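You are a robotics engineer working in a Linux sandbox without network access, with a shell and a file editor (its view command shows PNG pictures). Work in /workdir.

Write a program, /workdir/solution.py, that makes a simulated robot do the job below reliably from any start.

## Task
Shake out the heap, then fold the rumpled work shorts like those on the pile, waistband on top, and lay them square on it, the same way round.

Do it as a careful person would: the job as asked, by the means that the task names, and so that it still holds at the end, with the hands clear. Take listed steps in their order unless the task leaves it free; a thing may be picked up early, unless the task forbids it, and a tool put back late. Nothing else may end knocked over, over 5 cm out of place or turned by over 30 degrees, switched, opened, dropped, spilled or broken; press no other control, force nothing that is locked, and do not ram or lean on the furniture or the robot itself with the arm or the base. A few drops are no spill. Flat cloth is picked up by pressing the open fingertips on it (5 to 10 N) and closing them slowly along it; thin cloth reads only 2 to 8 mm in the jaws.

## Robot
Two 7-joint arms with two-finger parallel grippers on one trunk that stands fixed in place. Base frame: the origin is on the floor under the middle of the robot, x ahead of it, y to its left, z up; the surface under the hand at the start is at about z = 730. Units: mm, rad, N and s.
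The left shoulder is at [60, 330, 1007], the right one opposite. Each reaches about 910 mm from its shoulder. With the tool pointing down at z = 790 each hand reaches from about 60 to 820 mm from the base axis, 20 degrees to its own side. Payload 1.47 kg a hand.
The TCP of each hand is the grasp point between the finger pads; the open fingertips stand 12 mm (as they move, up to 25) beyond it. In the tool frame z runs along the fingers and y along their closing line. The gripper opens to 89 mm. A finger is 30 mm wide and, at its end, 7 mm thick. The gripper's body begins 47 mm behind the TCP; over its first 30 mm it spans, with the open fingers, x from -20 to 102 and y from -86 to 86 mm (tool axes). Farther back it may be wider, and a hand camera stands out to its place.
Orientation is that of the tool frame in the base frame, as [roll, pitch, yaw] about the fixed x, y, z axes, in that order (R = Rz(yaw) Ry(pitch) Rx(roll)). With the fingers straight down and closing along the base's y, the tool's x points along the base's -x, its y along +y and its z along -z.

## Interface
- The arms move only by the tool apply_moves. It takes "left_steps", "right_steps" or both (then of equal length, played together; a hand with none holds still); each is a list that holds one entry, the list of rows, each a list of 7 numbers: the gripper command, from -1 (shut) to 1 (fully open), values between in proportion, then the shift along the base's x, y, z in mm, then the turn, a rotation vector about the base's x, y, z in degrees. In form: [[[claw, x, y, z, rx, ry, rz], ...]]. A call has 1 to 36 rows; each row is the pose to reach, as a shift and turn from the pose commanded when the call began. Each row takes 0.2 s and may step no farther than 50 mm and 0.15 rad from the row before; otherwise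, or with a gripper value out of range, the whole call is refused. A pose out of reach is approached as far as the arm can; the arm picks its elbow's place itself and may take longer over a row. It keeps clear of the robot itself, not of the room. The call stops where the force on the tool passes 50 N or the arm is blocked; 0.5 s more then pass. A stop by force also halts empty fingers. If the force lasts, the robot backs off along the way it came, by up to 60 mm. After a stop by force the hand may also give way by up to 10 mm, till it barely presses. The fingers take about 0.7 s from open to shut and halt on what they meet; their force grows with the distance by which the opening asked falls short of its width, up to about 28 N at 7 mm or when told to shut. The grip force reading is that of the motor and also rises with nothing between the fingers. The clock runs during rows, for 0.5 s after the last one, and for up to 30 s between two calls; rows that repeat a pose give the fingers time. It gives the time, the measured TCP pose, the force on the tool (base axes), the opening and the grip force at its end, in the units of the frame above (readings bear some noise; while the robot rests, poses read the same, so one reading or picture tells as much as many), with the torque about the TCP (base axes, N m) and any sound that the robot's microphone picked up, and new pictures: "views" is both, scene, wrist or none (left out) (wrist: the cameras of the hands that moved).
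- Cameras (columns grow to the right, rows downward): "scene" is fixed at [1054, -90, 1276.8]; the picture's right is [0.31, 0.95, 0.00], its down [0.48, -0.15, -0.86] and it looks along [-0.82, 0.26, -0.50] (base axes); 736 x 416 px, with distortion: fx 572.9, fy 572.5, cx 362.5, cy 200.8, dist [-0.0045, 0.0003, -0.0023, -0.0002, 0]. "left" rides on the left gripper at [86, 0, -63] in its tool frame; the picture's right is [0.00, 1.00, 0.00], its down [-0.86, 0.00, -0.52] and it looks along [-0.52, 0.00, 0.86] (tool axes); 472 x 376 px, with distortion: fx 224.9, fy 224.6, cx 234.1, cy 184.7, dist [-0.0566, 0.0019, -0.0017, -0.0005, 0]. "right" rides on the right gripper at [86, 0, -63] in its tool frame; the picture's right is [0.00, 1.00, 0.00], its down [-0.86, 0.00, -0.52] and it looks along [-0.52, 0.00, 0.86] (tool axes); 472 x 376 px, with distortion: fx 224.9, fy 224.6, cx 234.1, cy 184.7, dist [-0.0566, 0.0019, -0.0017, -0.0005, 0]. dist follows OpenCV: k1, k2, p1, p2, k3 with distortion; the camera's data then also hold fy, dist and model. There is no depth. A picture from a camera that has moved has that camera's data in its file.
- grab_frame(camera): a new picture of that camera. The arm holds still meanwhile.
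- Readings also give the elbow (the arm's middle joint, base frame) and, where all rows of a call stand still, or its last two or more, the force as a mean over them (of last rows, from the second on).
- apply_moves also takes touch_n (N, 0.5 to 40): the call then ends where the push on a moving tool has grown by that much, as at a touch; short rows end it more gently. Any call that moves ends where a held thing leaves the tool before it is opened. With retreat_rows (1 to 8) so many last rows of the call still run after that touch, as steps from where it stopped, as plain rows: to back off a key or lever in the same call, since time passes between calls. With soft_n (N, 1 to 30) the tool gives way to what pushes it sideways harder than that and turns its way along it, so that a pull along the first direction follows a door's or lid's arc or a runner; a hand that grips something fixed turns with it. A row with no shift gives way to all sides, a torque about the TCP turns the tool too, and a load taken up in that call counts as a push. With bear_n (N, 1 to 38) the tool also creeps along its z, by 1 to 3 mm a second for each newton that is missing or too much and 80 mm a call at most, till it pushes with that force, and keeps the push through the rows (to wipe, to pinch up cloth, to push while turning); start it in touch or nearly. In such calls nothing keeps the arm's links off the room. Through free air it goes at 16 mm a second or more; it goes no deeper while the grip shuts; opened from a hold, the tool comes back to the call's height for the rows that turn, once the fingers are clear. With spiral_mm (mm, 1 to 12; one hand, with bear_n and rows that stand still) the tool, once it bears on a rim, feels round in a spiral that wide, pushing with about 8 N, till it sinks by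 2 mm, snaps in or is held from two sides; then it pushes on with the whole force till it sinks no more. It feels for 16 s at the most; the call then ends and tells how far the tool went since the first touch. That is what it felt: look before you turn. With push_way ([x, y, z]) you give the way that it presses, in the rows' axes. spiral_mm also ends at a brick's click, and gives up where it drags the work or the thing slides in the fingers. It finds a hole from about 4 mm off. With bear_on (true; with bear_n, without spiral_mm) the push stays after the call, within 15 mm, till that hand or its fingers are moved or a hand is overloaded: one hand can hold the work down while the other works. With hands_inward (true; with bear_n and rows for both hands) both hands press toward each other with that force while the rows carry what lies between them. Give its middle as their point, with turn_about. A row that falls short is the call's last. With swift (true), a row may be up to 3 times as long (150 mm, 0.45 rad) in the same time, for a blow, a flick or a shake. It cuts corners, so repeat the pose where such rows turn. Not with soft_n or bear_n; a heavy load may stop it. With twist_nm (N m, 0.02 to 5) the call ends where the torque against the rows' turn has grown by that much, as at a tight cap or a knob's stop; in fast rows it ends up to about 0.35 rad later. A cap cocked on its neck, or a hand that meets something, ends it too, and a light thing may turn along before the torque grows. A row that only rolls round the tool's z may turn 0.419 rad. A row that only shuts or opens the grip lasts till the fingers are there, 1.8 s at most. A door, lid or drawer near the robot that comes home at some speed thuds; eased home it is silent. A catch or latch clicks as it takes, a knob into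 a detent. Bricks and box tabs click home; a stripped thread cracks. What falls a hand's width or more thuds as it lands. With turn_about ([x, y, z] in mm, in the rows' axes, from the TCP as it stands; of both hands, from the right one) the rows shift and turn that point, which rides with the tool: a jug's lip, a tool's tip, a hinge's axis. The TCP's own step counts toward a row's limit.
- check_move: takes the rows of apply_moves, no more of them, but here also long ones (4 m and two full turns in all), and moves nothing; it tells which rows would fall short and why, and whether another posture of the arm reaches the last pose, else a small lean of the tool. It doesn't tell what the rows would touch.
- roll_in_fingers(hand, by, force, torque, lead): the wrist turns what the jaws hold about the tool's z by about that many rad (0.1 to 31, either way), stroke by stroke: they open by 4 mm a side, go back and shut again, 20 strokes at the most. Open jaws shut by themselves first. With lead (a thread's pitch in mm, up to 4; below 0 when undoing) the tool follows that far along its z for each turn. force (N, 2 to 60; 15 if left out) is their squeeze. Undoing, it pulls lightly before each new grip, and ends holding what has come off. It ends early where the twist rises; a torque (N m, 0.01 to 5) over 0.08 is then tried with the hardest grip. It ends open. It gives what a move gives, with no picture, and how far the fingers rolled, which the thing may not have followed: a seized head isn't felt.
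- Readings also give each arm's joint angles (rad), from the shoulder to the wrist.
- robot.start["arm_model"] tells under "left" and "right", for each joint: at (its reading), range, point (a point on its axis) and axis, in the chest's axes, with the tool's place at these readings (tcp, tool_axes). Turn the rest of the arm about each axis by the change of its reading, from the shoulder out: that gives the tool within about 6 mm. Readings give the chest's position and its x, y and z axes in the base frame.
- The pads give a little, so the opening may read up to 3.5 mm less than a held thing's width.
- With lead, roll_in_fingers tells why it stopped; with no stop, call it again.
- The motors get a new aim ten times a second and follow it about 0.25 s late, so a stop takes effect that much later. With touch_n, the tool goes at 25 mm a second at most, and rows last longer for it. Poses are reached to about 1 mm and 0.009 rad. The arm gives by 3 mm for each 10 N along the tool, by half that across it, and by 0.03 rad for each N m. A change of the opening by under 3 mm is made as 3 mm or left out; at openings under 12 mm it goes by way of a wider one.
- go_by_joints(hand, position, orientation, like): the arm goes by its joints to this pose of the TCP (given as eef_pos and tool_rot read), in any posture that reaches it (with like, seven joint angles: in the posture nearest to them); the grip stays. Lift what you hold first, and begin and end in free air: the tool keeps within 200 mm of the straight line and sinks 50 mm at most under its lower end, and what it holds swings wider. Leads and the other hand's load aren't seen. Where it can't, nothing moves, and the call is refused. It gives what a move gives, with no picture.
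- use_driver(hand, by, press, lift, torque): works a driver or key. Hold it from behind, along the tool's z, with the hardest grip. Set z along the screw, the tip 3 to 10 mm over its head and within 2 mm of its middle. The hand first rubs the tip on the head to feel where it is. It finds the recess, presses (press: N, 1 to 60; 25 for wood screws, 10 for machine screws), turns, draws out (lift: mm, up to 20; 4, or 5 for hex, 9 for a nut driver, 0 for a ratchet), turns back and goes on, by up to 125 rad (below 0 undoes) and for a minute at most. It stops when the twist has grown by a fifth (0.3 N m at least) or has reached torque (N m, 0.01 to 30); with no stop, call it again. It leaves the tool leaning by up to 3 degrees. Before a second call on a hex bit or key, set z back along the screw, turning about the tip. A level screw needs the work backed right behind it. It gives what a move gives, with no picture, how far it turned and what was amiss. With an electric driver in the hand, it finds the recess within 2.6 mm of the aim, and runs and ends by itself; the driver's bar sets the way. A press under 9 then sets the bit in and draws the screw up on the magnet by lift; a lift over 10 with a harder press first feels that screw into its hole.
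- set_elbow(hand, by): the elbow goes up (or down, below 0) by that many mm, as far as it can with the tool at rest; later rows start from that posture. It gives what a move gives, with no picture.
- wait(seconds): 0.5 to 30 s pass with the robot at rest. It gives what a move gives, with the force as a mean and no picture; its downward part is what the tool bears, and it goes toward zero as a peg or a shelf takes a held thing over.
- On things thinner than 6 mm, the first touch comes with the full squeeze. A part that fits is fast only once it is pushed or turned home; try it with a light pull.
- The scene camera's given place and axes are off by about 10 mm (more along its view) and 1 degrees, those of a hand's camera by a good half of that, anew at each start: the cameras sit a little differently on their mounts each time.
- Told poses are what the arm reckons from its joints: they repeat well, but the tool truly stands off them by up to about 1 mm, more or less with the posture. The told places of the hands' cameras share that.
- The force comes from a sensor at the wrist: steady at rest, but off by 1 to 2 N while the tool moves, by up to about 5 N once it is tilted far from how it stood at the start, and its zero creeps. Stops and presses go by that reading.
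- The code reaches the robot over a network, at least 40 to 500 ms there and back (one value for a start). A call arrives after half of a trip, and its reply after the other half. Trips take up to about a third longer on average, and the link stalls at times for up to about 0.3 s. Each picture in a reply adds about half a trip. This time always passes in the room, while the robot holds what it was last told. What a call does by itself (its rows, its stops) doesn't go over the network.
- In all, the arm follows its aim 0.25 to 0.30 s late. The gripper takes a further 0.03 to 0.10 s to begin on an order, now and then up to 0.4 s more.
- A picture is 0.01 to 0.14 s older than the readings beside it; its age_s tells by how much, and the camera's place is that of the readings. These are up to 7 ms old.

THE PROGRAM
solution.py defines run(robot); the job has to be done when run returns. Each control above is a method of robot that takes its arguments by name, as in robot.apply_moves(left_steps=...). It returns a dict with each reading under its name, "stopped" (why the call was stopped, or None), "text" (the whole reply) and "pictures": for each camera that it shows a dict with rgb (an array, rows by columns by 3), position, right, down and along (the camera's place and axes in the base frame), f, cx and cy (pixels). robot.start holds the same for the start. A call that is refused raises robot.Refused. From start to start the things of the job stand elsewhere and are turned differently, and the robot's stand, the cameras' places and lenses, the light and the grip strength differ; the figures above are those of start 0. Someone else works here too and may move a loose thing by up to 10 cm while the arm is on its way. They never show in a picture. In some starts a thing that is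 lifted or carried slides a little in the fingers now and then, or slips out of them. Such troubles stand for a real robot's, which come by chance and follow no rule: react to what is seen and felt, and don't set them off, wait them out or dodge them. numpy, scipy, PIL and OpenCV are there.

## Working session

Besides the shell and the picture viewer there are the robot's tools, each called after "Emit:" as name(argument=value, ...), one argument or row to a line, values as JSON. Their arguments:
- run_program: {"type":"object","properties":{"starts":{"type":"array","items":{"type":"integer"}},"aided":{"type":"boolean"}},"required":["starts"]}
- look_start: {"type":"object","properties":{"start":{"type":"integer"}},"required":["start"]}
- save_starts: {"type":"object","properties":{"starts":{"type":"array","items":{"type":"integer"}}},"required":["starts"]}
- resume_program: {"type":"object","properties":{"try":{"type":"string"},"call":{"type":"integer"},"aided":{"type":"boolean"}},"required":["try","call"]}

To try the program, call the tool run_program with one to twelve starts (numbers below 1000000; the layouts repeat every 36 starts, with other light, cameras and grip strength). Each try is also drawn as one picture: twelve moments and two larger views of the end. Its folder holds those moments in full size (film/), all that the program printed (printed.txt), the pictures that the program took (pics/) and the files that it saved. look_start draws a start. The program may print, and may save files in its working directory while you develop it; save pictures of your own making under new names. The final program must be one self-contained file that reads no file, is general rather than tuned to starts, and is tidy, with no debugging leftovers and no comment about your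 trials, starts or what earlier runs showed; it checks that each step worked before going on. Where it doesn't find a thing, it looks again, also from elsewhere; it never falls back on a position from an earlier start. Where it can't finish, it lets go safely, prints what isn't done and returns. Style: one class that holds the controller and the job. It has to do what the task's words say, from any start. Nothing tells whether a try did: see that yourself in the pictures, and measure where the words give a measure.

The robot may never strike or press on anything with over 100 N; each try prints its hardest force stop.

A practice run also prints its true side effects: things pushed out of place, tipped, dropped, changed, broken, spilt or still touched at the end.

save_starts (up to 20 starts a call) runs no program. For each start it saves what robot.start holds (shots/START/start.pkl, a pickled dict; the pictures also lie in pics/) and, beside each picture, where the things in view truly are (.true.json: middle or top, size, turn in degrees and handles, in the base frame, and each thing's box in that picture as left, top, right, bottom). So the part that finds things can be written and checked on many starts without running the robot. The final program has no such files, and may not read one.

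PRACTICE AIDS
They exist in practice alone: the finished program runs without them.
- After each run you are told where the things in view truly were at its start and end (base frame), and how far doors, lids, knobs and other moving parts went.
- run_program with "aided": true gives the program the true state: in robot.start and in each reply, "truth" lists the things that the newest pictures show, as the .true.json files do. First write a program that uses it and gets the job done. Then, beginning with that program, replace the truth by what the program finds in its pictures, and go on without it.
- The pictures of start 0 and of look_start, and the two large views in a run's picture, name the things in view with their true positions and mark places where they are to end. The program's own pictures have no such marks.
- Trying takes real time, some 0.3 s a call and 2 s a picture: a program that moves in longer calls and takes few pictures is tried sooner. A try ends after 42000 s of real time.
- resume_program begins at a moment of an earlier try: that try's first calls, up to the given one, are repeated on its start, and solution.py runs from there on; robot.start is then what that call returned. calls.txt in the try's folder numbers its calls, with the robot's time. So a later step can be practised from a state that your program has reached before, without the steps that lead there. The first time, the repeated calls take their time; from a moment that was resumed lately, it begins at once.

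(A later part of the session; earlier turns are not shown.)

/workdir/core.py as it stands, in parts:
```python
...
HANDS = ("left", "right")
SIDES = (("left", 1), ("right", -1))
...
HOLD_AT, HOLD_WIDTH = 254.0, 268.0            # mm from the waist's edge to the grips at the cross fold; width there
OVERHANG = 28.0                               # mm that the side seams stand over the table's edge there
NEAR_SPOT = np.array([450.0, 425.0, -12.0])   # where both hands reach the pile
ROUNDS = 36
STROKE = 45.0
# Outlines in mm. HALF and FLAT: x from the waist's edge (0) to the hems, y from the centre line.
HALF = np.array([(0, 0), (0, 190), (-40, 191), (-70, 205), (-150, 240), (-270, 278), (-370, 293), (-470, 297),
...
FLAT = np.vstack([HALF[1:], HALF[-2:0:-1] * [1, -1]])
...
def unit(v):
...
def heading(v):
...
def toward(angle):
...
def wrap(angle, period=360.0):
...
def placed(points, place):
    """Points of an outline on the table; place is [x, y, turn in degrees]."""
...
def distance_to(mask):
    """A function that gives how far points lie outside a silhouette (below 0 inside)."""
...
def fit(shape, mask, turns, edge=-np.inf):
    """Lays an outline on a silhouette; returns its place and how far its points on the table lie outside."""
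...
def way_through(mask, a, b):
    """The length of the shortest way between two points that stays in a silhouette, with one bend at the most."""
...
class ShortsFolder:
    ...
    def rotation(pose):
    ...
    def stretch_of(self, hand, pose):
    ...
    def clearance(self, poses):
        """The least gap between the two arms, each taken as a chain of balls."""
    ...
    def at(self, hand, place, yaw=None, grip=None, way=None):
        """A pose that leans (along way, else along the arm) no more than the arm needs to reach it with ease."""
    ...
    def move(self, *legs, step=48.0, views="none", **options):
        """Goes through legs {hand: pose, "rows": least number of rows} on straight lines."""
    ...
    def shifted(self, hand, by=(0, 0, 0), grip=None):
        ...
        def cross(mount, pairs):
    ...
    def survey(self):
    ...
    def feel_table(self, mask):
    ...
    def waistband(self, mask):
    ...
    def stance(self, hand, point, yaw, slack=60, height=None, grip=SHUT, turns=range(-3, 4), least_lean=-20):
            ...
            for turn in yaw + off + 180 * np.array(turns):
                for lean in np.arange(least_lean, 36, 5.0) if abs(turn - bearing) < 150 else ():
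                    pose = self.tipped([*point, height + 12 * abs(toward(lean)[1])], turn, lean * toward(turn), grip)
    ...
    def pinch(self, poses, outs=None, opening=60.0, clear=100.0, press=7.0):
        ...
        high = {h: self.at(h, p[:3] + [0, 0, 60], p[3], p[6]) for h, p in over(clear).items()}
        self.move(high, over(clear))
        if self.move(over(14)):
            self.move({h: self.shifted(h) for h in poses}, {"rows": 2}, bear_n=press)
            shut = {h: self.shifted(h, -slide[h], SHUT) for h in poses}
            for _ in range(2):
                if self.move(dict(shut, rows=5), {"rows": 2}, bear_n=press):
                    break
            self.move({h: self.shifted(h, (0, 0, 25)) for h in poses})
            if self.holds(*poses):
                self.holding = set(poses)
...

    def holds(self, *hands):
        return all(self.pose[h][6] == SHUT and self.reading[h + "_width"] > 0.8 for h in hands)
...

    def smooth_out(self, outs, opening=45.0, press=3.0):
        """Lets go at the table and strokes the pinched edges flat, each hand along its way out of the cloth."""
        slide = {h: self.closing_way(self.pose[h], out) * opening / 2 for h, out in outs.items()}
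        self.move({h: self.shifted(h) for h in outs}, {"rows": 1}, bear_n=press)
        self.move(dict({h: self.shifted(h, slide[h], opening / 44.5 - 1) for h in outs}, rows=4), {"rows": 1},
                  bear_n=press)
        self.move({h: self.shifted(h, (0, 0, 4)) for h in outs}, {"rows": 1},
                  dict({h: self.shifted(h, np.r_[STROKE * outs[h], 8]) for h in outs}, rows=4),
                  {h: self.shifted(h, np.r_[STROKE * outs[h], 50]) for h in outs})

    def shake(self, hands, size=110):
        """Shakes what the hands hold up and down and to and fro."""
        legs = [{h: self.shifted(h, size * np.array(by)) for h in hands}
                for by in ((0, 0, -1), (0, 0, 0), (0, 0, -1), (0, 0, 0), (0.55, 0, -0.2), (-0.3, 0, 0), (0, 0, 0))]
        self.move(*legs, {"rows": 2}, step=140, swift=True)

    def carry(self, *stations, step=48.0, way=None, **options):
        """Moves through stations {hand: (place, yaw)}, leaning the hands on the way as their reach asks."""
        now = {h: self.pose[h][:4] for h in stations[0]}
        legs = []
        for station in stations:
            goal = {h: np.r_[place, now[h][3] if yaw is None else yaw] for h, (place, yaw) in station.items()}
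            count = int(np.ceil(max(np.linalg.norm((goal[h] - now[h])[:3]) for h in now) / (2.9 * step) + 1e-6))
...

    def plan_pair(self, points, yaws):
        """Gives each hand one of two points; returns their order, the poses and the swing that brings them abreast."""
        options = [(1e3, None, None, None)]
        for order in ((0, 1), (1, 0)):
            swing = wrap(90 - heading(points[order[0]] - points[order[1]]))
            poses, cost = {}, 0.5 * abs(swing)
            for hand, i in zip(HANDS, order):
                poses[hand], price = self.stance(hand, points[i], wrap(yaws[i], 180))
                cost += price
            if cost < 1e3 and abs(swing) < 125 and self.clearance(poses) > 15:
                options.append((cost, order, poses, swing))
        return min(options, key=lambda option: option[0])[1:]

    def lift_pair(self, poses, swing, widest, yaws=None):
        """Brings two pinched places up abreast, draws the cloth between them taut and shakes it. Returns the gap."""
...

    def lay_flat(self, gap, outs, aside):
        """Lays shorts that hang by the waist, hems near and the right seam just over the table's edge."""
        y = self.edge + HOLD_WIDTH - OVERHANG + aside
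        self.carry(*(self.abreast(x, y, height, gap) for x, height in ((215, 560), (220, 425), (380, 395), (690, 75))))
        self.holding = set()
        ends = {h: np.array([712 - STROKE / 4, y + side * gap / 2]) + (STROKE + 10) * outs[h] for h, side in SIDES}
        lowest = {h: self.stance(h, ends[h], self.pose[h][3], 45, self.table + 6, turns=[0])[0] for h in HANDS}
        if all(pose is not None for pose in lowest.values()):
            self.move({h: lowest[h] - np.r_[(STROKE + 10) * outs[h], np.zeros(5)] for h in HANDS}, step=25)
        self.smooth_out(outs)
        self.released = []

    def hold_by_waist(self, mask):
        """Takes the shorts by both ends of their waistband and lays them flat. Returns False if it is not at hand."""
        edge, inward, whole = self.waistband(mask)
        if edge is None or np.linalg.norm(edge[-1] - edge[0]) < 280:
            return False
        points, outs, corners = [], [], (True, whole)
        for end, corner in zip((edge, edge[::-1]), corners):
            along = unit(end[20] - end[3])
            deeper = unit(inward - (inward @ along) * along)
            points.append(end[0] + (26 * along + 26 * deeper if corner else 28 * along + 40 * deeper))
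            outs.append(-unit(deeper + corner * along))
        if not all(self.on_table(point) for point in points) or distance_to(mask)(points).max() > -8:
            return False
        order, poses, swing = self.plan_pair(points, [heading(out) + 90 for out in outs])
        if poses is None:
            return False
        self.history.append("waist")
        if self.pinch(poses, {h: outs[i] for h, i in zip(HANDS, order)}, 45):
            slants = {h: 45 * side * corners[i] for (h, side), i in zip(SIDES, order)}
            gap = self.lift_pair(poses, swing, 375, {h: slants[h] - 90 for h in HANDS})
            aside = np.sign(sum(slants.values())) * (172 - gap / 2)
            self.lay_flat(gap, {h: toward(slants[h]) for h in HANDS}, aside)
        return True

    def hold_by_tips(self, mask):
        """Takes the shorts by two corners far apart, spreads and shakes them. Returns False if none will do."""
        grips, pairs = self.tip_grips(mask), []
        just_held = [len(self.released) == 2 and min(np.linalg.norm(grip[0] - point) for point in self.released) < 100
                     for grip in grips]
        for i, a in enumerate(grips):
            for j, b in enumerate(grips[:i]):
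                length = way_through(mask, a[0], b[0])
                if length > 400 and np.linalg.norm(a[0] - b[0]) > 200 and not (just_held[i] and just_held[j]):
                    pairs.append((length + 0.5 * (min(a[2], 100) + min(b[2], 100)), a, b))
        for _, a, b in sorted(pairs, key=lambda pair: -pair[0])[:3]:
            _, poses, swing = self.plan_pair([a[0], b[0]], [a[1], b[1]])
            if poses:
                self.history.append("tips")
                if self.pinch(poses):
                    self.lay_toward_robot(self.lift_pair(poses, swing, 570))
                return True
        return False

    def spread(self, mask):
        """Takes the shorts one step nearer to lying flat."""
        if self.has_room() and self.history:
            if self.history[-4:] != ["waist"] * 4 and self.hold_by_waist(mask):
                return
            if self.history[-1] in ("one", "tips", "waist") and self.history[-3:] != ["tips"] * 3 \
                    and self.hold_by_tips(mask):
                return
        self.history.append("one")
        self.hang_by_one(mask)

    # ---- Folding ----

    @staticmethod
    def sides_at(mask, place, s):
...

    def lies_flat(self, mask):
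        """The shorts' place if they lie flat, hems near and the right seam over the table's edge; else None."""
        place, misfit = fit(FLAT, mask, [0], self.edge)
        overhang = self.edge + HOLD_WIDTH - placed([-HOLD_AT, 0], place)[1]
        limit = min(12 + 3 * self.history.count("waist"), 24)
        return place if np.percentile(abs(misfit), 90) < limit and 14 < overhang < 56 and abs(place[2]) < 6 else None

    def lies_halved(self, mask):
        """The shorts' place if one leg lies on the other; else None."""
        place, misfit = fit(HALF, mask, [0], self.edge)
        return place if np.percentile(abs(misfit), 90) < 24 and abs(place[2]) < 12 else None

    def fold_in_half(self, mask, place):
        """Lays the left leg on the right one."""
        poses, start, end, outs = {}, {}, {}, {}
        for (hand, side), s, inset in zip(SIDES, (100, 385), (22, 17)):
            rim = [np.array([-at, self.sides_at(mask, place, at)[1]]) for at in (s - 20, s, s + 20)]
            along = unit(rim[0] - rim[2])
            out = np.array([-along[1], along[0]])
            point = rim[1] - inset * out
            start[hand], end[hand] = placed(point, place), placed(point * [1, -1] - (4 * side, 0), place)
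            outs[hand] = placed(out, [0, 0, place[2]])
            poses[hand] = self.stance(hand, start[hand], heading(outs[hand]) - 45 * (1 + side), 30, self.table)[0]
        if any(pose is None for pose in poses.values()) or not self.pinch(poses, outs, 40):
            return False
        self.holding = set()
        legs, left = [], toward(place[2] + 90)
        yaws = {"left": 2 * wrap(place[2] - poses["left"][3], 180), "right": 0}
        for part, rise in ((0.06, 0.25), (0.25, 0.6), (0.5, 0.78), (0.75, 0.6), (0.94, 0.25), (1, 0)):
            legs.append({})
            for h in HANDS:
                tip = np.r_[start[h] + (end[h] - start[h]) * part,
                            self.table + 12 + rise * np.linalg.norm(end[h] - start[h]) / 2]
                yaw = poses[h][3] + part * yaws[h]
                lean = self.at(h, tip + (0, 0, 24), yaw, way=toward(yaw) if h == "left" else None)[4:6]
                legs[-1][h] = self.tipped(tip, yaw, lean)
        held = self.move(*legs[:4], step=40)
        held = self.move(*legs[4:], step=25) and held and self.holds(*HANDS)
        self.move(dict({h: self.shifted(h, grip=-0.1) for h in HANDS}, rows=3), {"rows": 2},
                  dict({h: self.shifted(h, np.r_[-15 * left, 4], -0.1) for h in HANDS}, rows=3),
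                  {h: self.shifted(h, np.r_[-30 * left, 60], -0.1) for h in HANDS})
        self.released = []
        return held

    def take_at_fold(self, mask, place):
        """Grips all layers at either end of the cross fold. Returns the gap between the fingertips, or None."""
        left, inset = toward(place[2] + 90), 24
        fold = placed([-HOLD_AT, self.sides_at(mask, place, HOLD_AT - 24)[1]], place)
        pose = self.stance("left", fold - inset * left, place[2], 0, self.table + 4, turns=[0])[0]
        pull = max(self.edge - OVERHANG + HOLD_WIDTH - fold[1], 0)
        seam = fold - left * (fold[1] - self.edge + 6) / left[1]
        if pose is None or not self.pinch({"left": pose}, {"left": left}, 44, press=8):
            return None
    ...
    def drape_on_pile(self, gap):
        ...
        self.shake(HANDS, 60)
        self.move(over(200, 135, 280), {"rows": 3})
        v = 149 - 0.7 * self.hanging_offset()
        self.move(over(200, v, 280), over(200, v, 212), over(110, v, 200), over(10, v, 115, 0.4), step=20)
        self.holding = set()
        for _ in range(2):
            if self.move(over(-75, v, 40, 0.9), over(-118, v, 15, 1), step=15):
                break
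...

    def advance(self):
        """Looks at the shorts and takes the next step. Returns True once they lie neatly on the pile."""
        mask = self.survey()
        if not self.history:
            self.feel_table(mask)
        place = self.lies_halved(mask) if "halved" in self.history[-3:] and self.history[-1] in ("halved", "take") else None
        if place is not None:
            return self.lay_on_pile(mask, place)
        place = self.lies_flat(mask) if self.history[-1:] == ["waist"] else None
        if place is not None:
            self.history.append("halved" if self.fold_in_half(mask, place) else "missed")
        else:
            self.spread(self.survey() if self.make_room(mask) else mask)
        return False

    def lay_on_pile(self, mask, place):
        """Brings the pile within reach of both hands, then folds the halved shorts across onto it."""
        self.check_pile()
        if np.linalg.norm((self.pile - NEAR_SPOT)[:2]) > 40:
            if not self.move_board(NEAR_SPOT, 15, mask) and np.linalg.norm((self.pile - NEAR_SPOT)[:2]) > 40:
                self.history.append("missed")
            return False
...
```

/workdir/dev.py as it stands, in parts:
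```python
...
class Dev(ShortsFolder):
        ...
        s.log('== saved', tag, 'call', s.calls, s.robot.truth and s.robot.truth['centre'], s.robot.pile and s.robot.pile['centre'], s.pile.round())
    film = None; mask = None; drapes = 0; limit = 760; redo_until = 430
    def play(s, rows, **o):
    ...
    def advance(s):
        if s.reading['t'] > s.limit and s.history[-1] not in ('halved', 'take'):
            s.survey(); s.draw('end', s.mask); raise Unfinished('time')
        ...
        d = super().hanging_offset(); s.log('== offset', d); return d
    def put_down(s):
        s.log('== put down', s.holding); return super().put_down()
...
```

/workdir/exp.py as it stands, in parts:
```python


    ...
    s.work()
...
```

```bash
cd /workdir && cp core.py tmp/core021.py && python3 - <<'EOF'
s = open('core.py').read()
def sub(old, new, count=1):
    global s
    assert s.count(old) >= 1, old
    s = s.replace(old, new, count)
def between(start, end, new):
    global s
    i = s.index(start); j = s.index(end, i) if end else len(s)
    s = s[:i] + new + s[j:]
sub('OVERHANG = 28.0 ', 'OVERHANG = 22.0 ')
sub('STROKE = 45.0\n', 'ALONG, INSET, HAND_V, PRESS = False, 24, 134, 0\n')
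sub('''        self.move(high, over(clear))
        if self.move(over(14)):
            self.move({h: self.shifted(h) for h in poses}, {"rows": 2}, bear_n=press)
''', '''        self.move(high, over(clear))
        idle = self.pushes(poses)
        press += max(idle.mean(), 0)
        if self.move(over(12)):
            for _ in range(4):
                self.move({h: self.shifted(h) for h in poses}, {"rows": 3}, bear_n=press)
                if (self.pushes(poses) - idle).min() > 2.5:
                    break
''')
sub('''    def holds(self, *hands):''', '''    def pushes(self, hands):
        """The force that each hand reads against its fingertips."""
        return np.array([-self.rotation(self.pose[h])[:, 2] @ self.reading[h + "_wrist_force"] for h in hands])

    def holds(self, *hands):''')
between('    def smooth_out(', '    def shake(', '''    def smooth_out(self, outs, opening=45.0, press=3.0):
        """Lets go at the table, the outer finger of each hand stroking the pinched edge out of its pleat."""
        slide = {h: self.closing_way(self.pose[h], out) * opening / 2 for h, out in outs.items()}
        press += max(self.pushes(outs).mean(), 0)
        self.move({h: self.shifted(h) for h in outs}, {"rows": 1}, bear_n=press)
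        self.move(dict({h: self.shifted(h, slide[h], opening / 44.5 - 1) for h in outs}, rows=4), {"rows": 1},
                  bear_n=press)
        self.released = [self.pose[h][:2] for h in outs]
        self.move({h: self.shifted(h, (0, 0, 8)) for h in outs}, {"rows": 2},
                  {h: self.shifted(h, (0, 0, 50)) for h in outs})

    def sweep(self, strokes, height):
        """Brushes the half-open left fingers along strokes (from, to) at a height, to lay down what stands up."""
        for start, end in strokes:
            first, last = (self.stance("left", point, heading(end - start), 0, height, 0.1, [0])[0] for point in (start, end))
            if first is not None and last is not None:
                up = np.r_[0, 0, 45, np.zeros(4)]
                self.move({"left": np.r_[self.pose["left"][:2], max(self.pose["left"][2], first[2] + 45), self.pose["left"][3:]]},
                          {"left": first + up}, {"left": first + up / 4})
                self.move({"left": first}, {"left": last}, {"left": last + up}, step=14)

''')
sub('np.arange(least_lean, 36, 5.0)', 'np.arange(least_lean, 46, 5.0)')

between('    def plan_pair(', '    def lift_pair(', '''    def plan_pair(self, points, yaws):
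        """Plans a pinch at two points, the left hand's first: (cost, poses, swing that brings them abreast)."""
        swing = wrap(90 - heading(points[0] - points[1]))
        poses, cost = {}, 0.5 * abs(swing)
        for hand, point, yaw in zip(HANDS, points, yaws):
            poses[hand], price = self.stance(hand, point, wrap(yaw, 180))
            cost += price
        if cost < 1e3 and abs(swing) < 125 and self.clearance(poses) > 15:
            return cost, poses, swing
        return np.inf, None, None

''')

between('    def lay_flat(', '    def hold_by_tips(', '''    def lay_flat(self, gap, outs, aside):
        """Lays shorts that hang by the waist, hems near and the right seam just over the table's edge."""
        y = self.edge + HOLD_WIDTH - OVERHANG - 3 + aside
        self.carry(*(self.abreast(x, y, height, gap) for x, height in ((215, 560), (220, 425), (380, 395), (690, 75))))
        self.touch_down({h: np.array([712, y + side * gap / 2]) for h, side in SIDES}, outs)

    def lay_sideways(self, gap, outs):
        """Lays shorts that hang by the waist with the waistband along the table's edge, so the hands can change ends."""
        yaws = {h: self.pose[h][3] for h in HANDS}

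        def station(y, height, turn):
            return {h: ([*((555, y) + side * gap / 2 * toward(90 + turn)), self.table + height],
                        np.clip(yaws[h] + turn, -135, 135)) for h, side in SIDES}
        self.carry(station(200, 570, -30), station(230, 520, -60), station(250, 440, -82), station(250, 300, -82),
                   station(50, 75, -82))
        self.touch_down({h: np.array(place[:2]) for h, (place, _) in station(25, 0, -82).items()},
                        {h: toward(heading(out) - 82) for h, out in outs.items()})

    def touch_down(self, points, outs):
        """Brings the pinched corners down to these points and lets go of them."""
        self.holding = set()
        poses = {h: self.stance(h, points[h], self.pose[h][3], 45, self.table + 6, turns=[0])[0] for h in HANDS}
        if all(pose is not None for pose in poses.values()) and self.move(poses, step=25):
            self.smooth_out(outs)
        else:
            self.let_go(HANDS)

    def shows_back(self, mask):
        """Whether the back lies up: there the seam under the waistband runs straight, in front it dips."""
        edge, inward, whole = self.waistband(mask)
        if not whole or self.history.count("turn") >= 2:
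            return None
        seam = edge[1:-1] + 42 * inward
        way, depth = np.linalg.norm(seam - seam[0], axis=1), seam @ inward - distance_to(mask)(seam)
        first, middle, last = (np.median(depth[np.argsort(abs(way - at))[:12]]) for at in (65, 185, 305))
        return middle - (first + last) / 2 < 7.5

    def hold_by_waist(self, mask):
        """Takes the shorts by their waistband and lays them flat, front up. Returns False if it is not at hand."""
        edge, inward, whole = self.waistband(mask)
        if edge is None or np.linalg.norm(edge[-1] - edge[0]) < 280:
            return False
        whole = whole and np.linalg.norm(edge[-1] - edge[0]) > 345
        grips = []
        for end, corner in ((edge, True), (edge[::-1] if whole else edge[:-12][:72][::-1], whole)):
            along = unit(end[20] - end[3])
            deeper = unit(inward - (inward @ along) * along)
            point = end[0] + (26 * along + 26 * deeper if corner else 40 * deeper)
            if not self.on_table(point) or distance_to(mask)(point)[0] > -8:
                return False
            grips.append((point, -unit(deeper + corner * along), corner))
        grips.sort(key=lambda grip: grip[0] @ [-inward[1], inward[0]])
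        back, options = self.shows_back(mask) if whole else None, []
        for turned, (left, right) in enumerate((grips, grips[::-1])):
            cost, poses, swing = self.plan_pair([left[0], right[0]], [heading(left[1]) + 90, heading(right[1]) + 90])
            wrong = back is not None and back != turned
            options.append((cost + 1e3 * wrong, poses, swing, wrong, dict(left=left, right=right)))
        _, poses, swing, wrong, grips = min(options, key=lambda option: option[0])
        if poses is None:
            return False
        self.history.append("turn" if wrong else "waist" if whole else "band")
        if self.pinch(poses, {h: grips[h][1] for h in HANDS}, 45):
            slants = {h: 45 * side * grips[h][2] for h, side in SIDES}
            gap = self.lift_pair(poses, swing, 375, {h: slants[h] - 90 for h in HANDS})
            outs = {h: toward(slants[h]) for h in HANDS}
            if wrong:
                self.lay_sideways(gap, outs)
            else:
                self.lay_flat(gap, outs, np.sign(sum(slants.values())) * (172 - gap / 2))
        return True

''')
between('    def hold_by_tips(', '    # ---- Folding', '''    def hold_by_tips(self, mask):
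        """Takes the shorts by two corners far apart, spreads and shakes them. Returns False if none will do."""
        grips, pairs = self.tip_grips(mask), []
        just_held = [any(np.linalg.norm(grip[0] - point) < 100 for point in self.released) for grip in grips]
        for i, a in enumerate(grips):
            for j, b in enumerate(grips[:i]):
                length = way_through(mask, a[0], b[0])
                fresh = just_held[i] + just_held[j] < (1 if self.history[-1] in ("waist", "band") else 2)
                if length > 400 and np.linalg.norm(a[0] - b[0]) > 200 and fresh:
                    pairs.append((length + 0.5 * (min(a[2], 100) + min(b[2], 100)), a, b))
        for _, a, b in sorted(pairs, key=lambda pair: -pair[0])[:3]:
            _, poses, swing = min((self.plan_pair([left[0], right[0]], [left[1], right[1]])
                                   for left, right in ((a, b), (b, a))), key=lambda plan: plan[0])
            if poses:
                self.history.append("tips")
                if self.pinch(poses):
                    self.lay_toward_robot(self.lift_pair(poses, swing, 570))
                return True
        return False

    def spread(self, mask, smooth):
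        """Takes the shorts one step nearer to lying flat; a hold that has just left them creased is not repeated."""
        if self.has_room() and self.history:
            spent = self.history[-1] == "waist" and not smooth or self.history[-2:] == ["band"] * 2
            if not spent and self.hold_by_waist(mask):
                return
            if self.history[-1] in ("one", "tips", "band", "waist", "turn") and self.history[-3:] != ["tips"] * 3 \\
                    and self.hold_by_tips(mask):
                return
        self.history.append("one")
        self.hang_by_one(mask)

''')
between('    def lies_flat(', '    def lies_halved(', '''    def lies_flat(self, mask):
        """The shorts' place if they lie flat with their hems near; else None."""
        place, misfit = fit(FLAT, mask, [0], self.edge)
        limit = min(13 + 3 * self.history.count("waist"), 24)
        return place if np.percentile(abs(misfit), 90) < limit else None

    def lack_of_room(self, place):
        """How far flat shorts have to go to the left, lest they slide off the table once they are halved."""
        return self.edge + HOLD_WIDTH - OVERHANG - placed([-HOLD_AT, 0], place)[1]

''')
between('    def fold_in_half(', '    def take_at_fold(', '''    def fold_in_half(self, mask, place):
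        """Lays the left leg on the right one. Returns True if the hands kept their hold."""
        left, poses, start, end, outs = toward(place[2] + 90), {}, {}, {}, {}
        drag = max(self.lack_of_room(place), 0) * left
        for hand, s, inset, short in (("left", 100, 13 if ALONG else 22, (0, 0)), ("right", 425, 17, (8, 8))):
            rim = [np.array([-at, self.sides_at(mask, place, at)[1]]) for at in (s - 20, s, s + 20)]
            along = unit(rim[0] - rim[2])
            out = np.array([-along[1], along[0]])
            point = rim[1] - inset * out
            start[hand], end[hand] = placed(point, place) + drag, placed(point * [1, -1] + short, place) + drag
            outs[hand] = placed(out, [0, 0, place[2]])
            yaw = heading(outs[hand]) - 90 * (hand == "left" and not ALONG)
            poses[hand] = self.stance(hand, start[hand], yaw, 30, self.table)[0]
        if any(pose is None for pose in poses.values()):
            return False
        if not self.pinch({h: pose - np.r_[drag, np.zeros(5)] for h, pose in poses.items()}, outs, 40):
            return False
        self.holding, legs = set(), []
        if np.linalg.norm(drag) > 3:
            self.move({h: self.shifted(h, np.r_[drag, -12]) for h in HANDS}, step=12)
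        for part, rise in ((0.06, 0.25), (0.25, 0.6), (0.5, 0.78), (0.75, 0.6), (0.94, 0.25), (1, 0)):
            legs.append({})
            for h in HANDS:
                tip = np.r_[start[h] + (end[h] - start[h]) * part,
                            self.table + 12 + rise * np.linalg.norm(end[h] - start[h]) / 2]
                yaw = poses[h][3] + part * wrap(2 * (place[2] - poses[h][3]), 180)
                lean = self.at(h, tip + (0, 0, 24), yaw, way=toward(yaw) if h == "left" and not ALONG else None)[4:6]
                legs[-1][h] = self.tipped(tip, yaw, lean)
        held = self.move(*legs[:4], step=40)
        held = self.move(*legs[4:], step=25) and held and self.holds(*HANDS)
        self.move(dict({h: self.shifted(h, grip=-0.1) for h in HANDS}, rows=3), {"rows": 2},
                  dict({h: self.shifted(h, np.r_[-15 * left, 4], -0.1) for h in HANDS}, rows=3),
                  {h: self.shifted(h, np.r_[-30 * left, 60], -0.1) for h in HANDS})
        self.released = []
        return held

    def lay_down_seam(self, place):
        """Brushes the upper leg's side seam down, which the fold leaves standing."""
        self.sweep([(placed([-s, 65 - width], place), placed([-s, -12 - width], place))
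                    for s, width in ((135, 235), (40, 192))], self.table + 6)

''')
sub('left, inset = toward(place[2] + 90), 24', 'left, inset = toward(place[2] + 90), INSET')
sub('''self.pinch({"left": pose}, {"left": left}, 44, press=8)''', '''self.pinch({"left": pose}, {"left": left}, inset + 20, press=8)''')
sub('''self.sides_at(mask, place, HOLD_AT - 24)[1]]''', '''self.sides_at(mask, place, HOLD_AT - 20)[1]]''')
sub('''        self.move(over(200, 135, 280), {"rows": 3})
        v = 149 - 0.7 * self.hanging_offset()
        self.move(over(200, v, 280), over(200, v, 212),''', '''        v = HAND_V
        self.move(over(200, v, 280), {"rows": 3})
        self.hanging_offset()
        self.move(over(200, v, 212),''')
sub('''over(-118, v, 15, 1), step=15''', '''over(136 - HOLD_AT, v, 15, 1), step=15''')
between('    def advance(', '    def lay_on_pile(', '''    def advance(self):
        """Looks at the shorts and takes the next step. Returns True once they lie neatly on the pile."""
        mask = self.survey()
        if not self.history:
            self.feel_table(mask)
        last, place = self.history[-1] if self.history else None, None
        if last in ("halved", "take") and "halved" in self.history[-3:]:
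            halved = self.lies_halved(mask)
            if halved is not None:
                return self.lay_on_pile(mask, halved)
        if last in ("waist", "band", "missed") and self.history[-3:] != ["missed"] * 3:
            place = self.lies_flat(mask)
        if place is not None and -10 < self.lack_of_room(place) < 60 and abs(place[2]) < 6 and not self.shows_back(mask):
            self.history.append("halved" if self.fold_in_half(mask, place) else "missed")
        else:
            self.spread(self.survey() if self.make_room(mask) else mask, place is not None)
        return False

''')
sub('''        self.check_pile()
        if np.linalg.norm((self.pile - NEAR_SPOT)[:2]) > 40:
''', '''        self.check_pile()
        if np.linalg.norm((self.pile - NEAR_SPOT)[:2]) > 40:
            self.lay_down_seam(place)
''')
open('core.py', 'w').write(s)

d = open('dev.py').read()
d = d.replace('''    def put_down(s):''', '''    def shows_back(s, mask):
        r = super().shows_back(mask); t = s.robot.truth; c = np.array(t['own_corners']) if t else None
        s.log('== back', r, t and bool(np.cross((c[2]+c[3]-c[0]-c[1]), c[2]-c[3])[2] > 0)); return r
    def lay_down_seam(s, place):
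        s.draw('halved', s.mask, [], s.polys, pictures=s.seen)
        super().lay_down_seam(place)
        if PRESS:
            s.survey(); s.log('== swept', s.brief())
            low = s.stance('left', placed([-18, -172], place), place[2], 15, s.table+14)[0]
            s.move({'left': low+[0, 0, 80, 0, 0, 0, 0]}, {'left': low}); s.move({'left': low}, {'rows': 35}, bear_n=PRESS)
            s.move({'left': s.shifted('left', (0, 0, 60))}); s.survey(); s.log('== pressed', s.brief())
    def put_down(s):''')
d = d.replace('limit = 760; redo_until = 430', 'limit = 400; redo_until = 0')
d = d.replace("s.history[-1] not in ('halved', 'take')", "s.history[-1] not in ('halved', 'take', 'waist')")
open('dev.py', 'w').write(d)
open('exp.py', 'w').write('''
STARTS = [0, 16, 9, 17, 19, 23, 8, 10, 18, 15, 24, 27]
def run(robot):
    global ALONG, INSET, HAND_V, PRESS, HOLD_AT
    n = STARTS.index(int(os.getcwd().split('start')[-1]))
    ALONG = n % 2 == 1
    HOLD_AT, INSET, HAND_V = ((254, 24, 134), (272, 32, 126))[n // 2 % 2]
    PRESS = 15 * (n % 3 == 0)
    s = Dev(robot)
    s.log('== variant', ALONG, HOLD_AT, INSET, PRESS)
    s.tidy_up = lambda: None
    s.work()
    print(' '.join(s.history), '| real', round(time.time()-s.robot.t0))
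''')
EOF
cat > tmp/side.py <<'EOF'
import sys; sys.path.insert(0,'/workdir')
from off import *
f=core.ShortsFolder(R); f.edge=-78; f.pile=np.array([500.,700,0]); gap=340
yaws={'left':-45,'right':45}
def station(y,height,turn): return {h: f.at(h,[*((555,y)+side*gap/2*toward(90+turn)),730+height],np.clip(yaws[h]+turn,-135,135)) for h,side in SIDES}
for a in ((200,570,-30),(230,520,-60),(250,440,-82),(300,440,-82),(350,440,-82),(250,300,-82),(320,300,-82),(50,75,-82)):
    p=station(*a); print(a,round(f.clearance(p)),[(p[h].round().astype(int).tolist(),round(f.stretch_of(h,p[h]))) for h in HANDS])
for y in (25,60,100):
    e={h:(555,y)+side*gap/2*toward(8) for h,side in SIDES}
    r=f.plan_pair([e['right'],e['left']],[-45-82+90,45-82+90]); print(y,r, r[1] and f.clearance(r[1]))
EOF
python3 tmp/side.py
```

```text
(200, 570, -30) 148 [([640, 347, 1300, -75, 30, 1, 1], 611), ([470, 53, 1300, 15, 20, 19, 1], 607)]
(230, 520, -60) 74 [([702, 315, 1250, -105, 32, -1, 1], 608), ([408, 145, 1250, -15, 13, 18, 1], 615)]
(250, 440, -82) 8 [([723, 274, 1170, -127, 24, -2, 1], 611), ([387, 226, 1170, -37, 10, 17, 1], 613)]
(300, 440, -82) -5 [([723, 324, 1170, -127, 24, 0, 1], 610), ([387, 276, 1170, -37, 13, 25, 1], 613)]
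(350, 440, -82) -17 [([723, 374, 1170, -127, 24, 2, 1], 611), ([387, 326, 1170, -37, 16, 32, 1], 615)]
(250, 300, -82) -9 [([723, 274, 1030, -127, 8, -1, 1], 613), ([387, 226, 1030, -37, 2, 3, 1], 612)]
(320, 300, -82) -8 [([723, 344, 1030, -127, 8, 0, 1], 611), ([387, 296, 1030, -37, 7, 14, 1], 614)]
(50, 75, -82) 71 [([723, 74, 805, -127, 6, -2, 1], 611), ([387, 26, 805, -37, 0, 0, 1], 410)]
25 (np.float64(61.57446519009147), {'left': array([386.65442831,   1.34057284, 754.        , -37.        ,
         0.        ,  -0.        ,  -1.        ]), 'right': array([719.60730314,  43.69857724, 756.28804837,  53.        ,
         9.02722535,  11.97953265,  -1.        ])}, -98.0) 50.76557695104495
60 (np.float64(63.00204184689106), {'left': array([386.65442831,  36.34057284, 754.        , -37.        ,
         0.        ,  -0.        ,  -1.        ]), 'right': array([718.40558303,  77.1038408 , 756.65686462,  53.        ,
        12.03630046,  15.9727102 ,  -1.        ])}, -98.0) 65.24985651787571
100 (np.float64(67.97144757410017), {'left': array([386.65442831,  76.34057284, 754.        , -37.        ,
         0.        ,  -0.        ,  -1.        ]), 'right': array([716.12379141, 114.07580104, 756.78460969,  53.        ,
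        18.05445069,  23.9590653 ,  -1.        ])}, -98.0) 76.14918101757965
```

```bash
cd /workdir && wc -l core.py dev.py exp.py
```

```text
 1156 core.py
  130 dev.py
   13 exp.py
 1299 total
```

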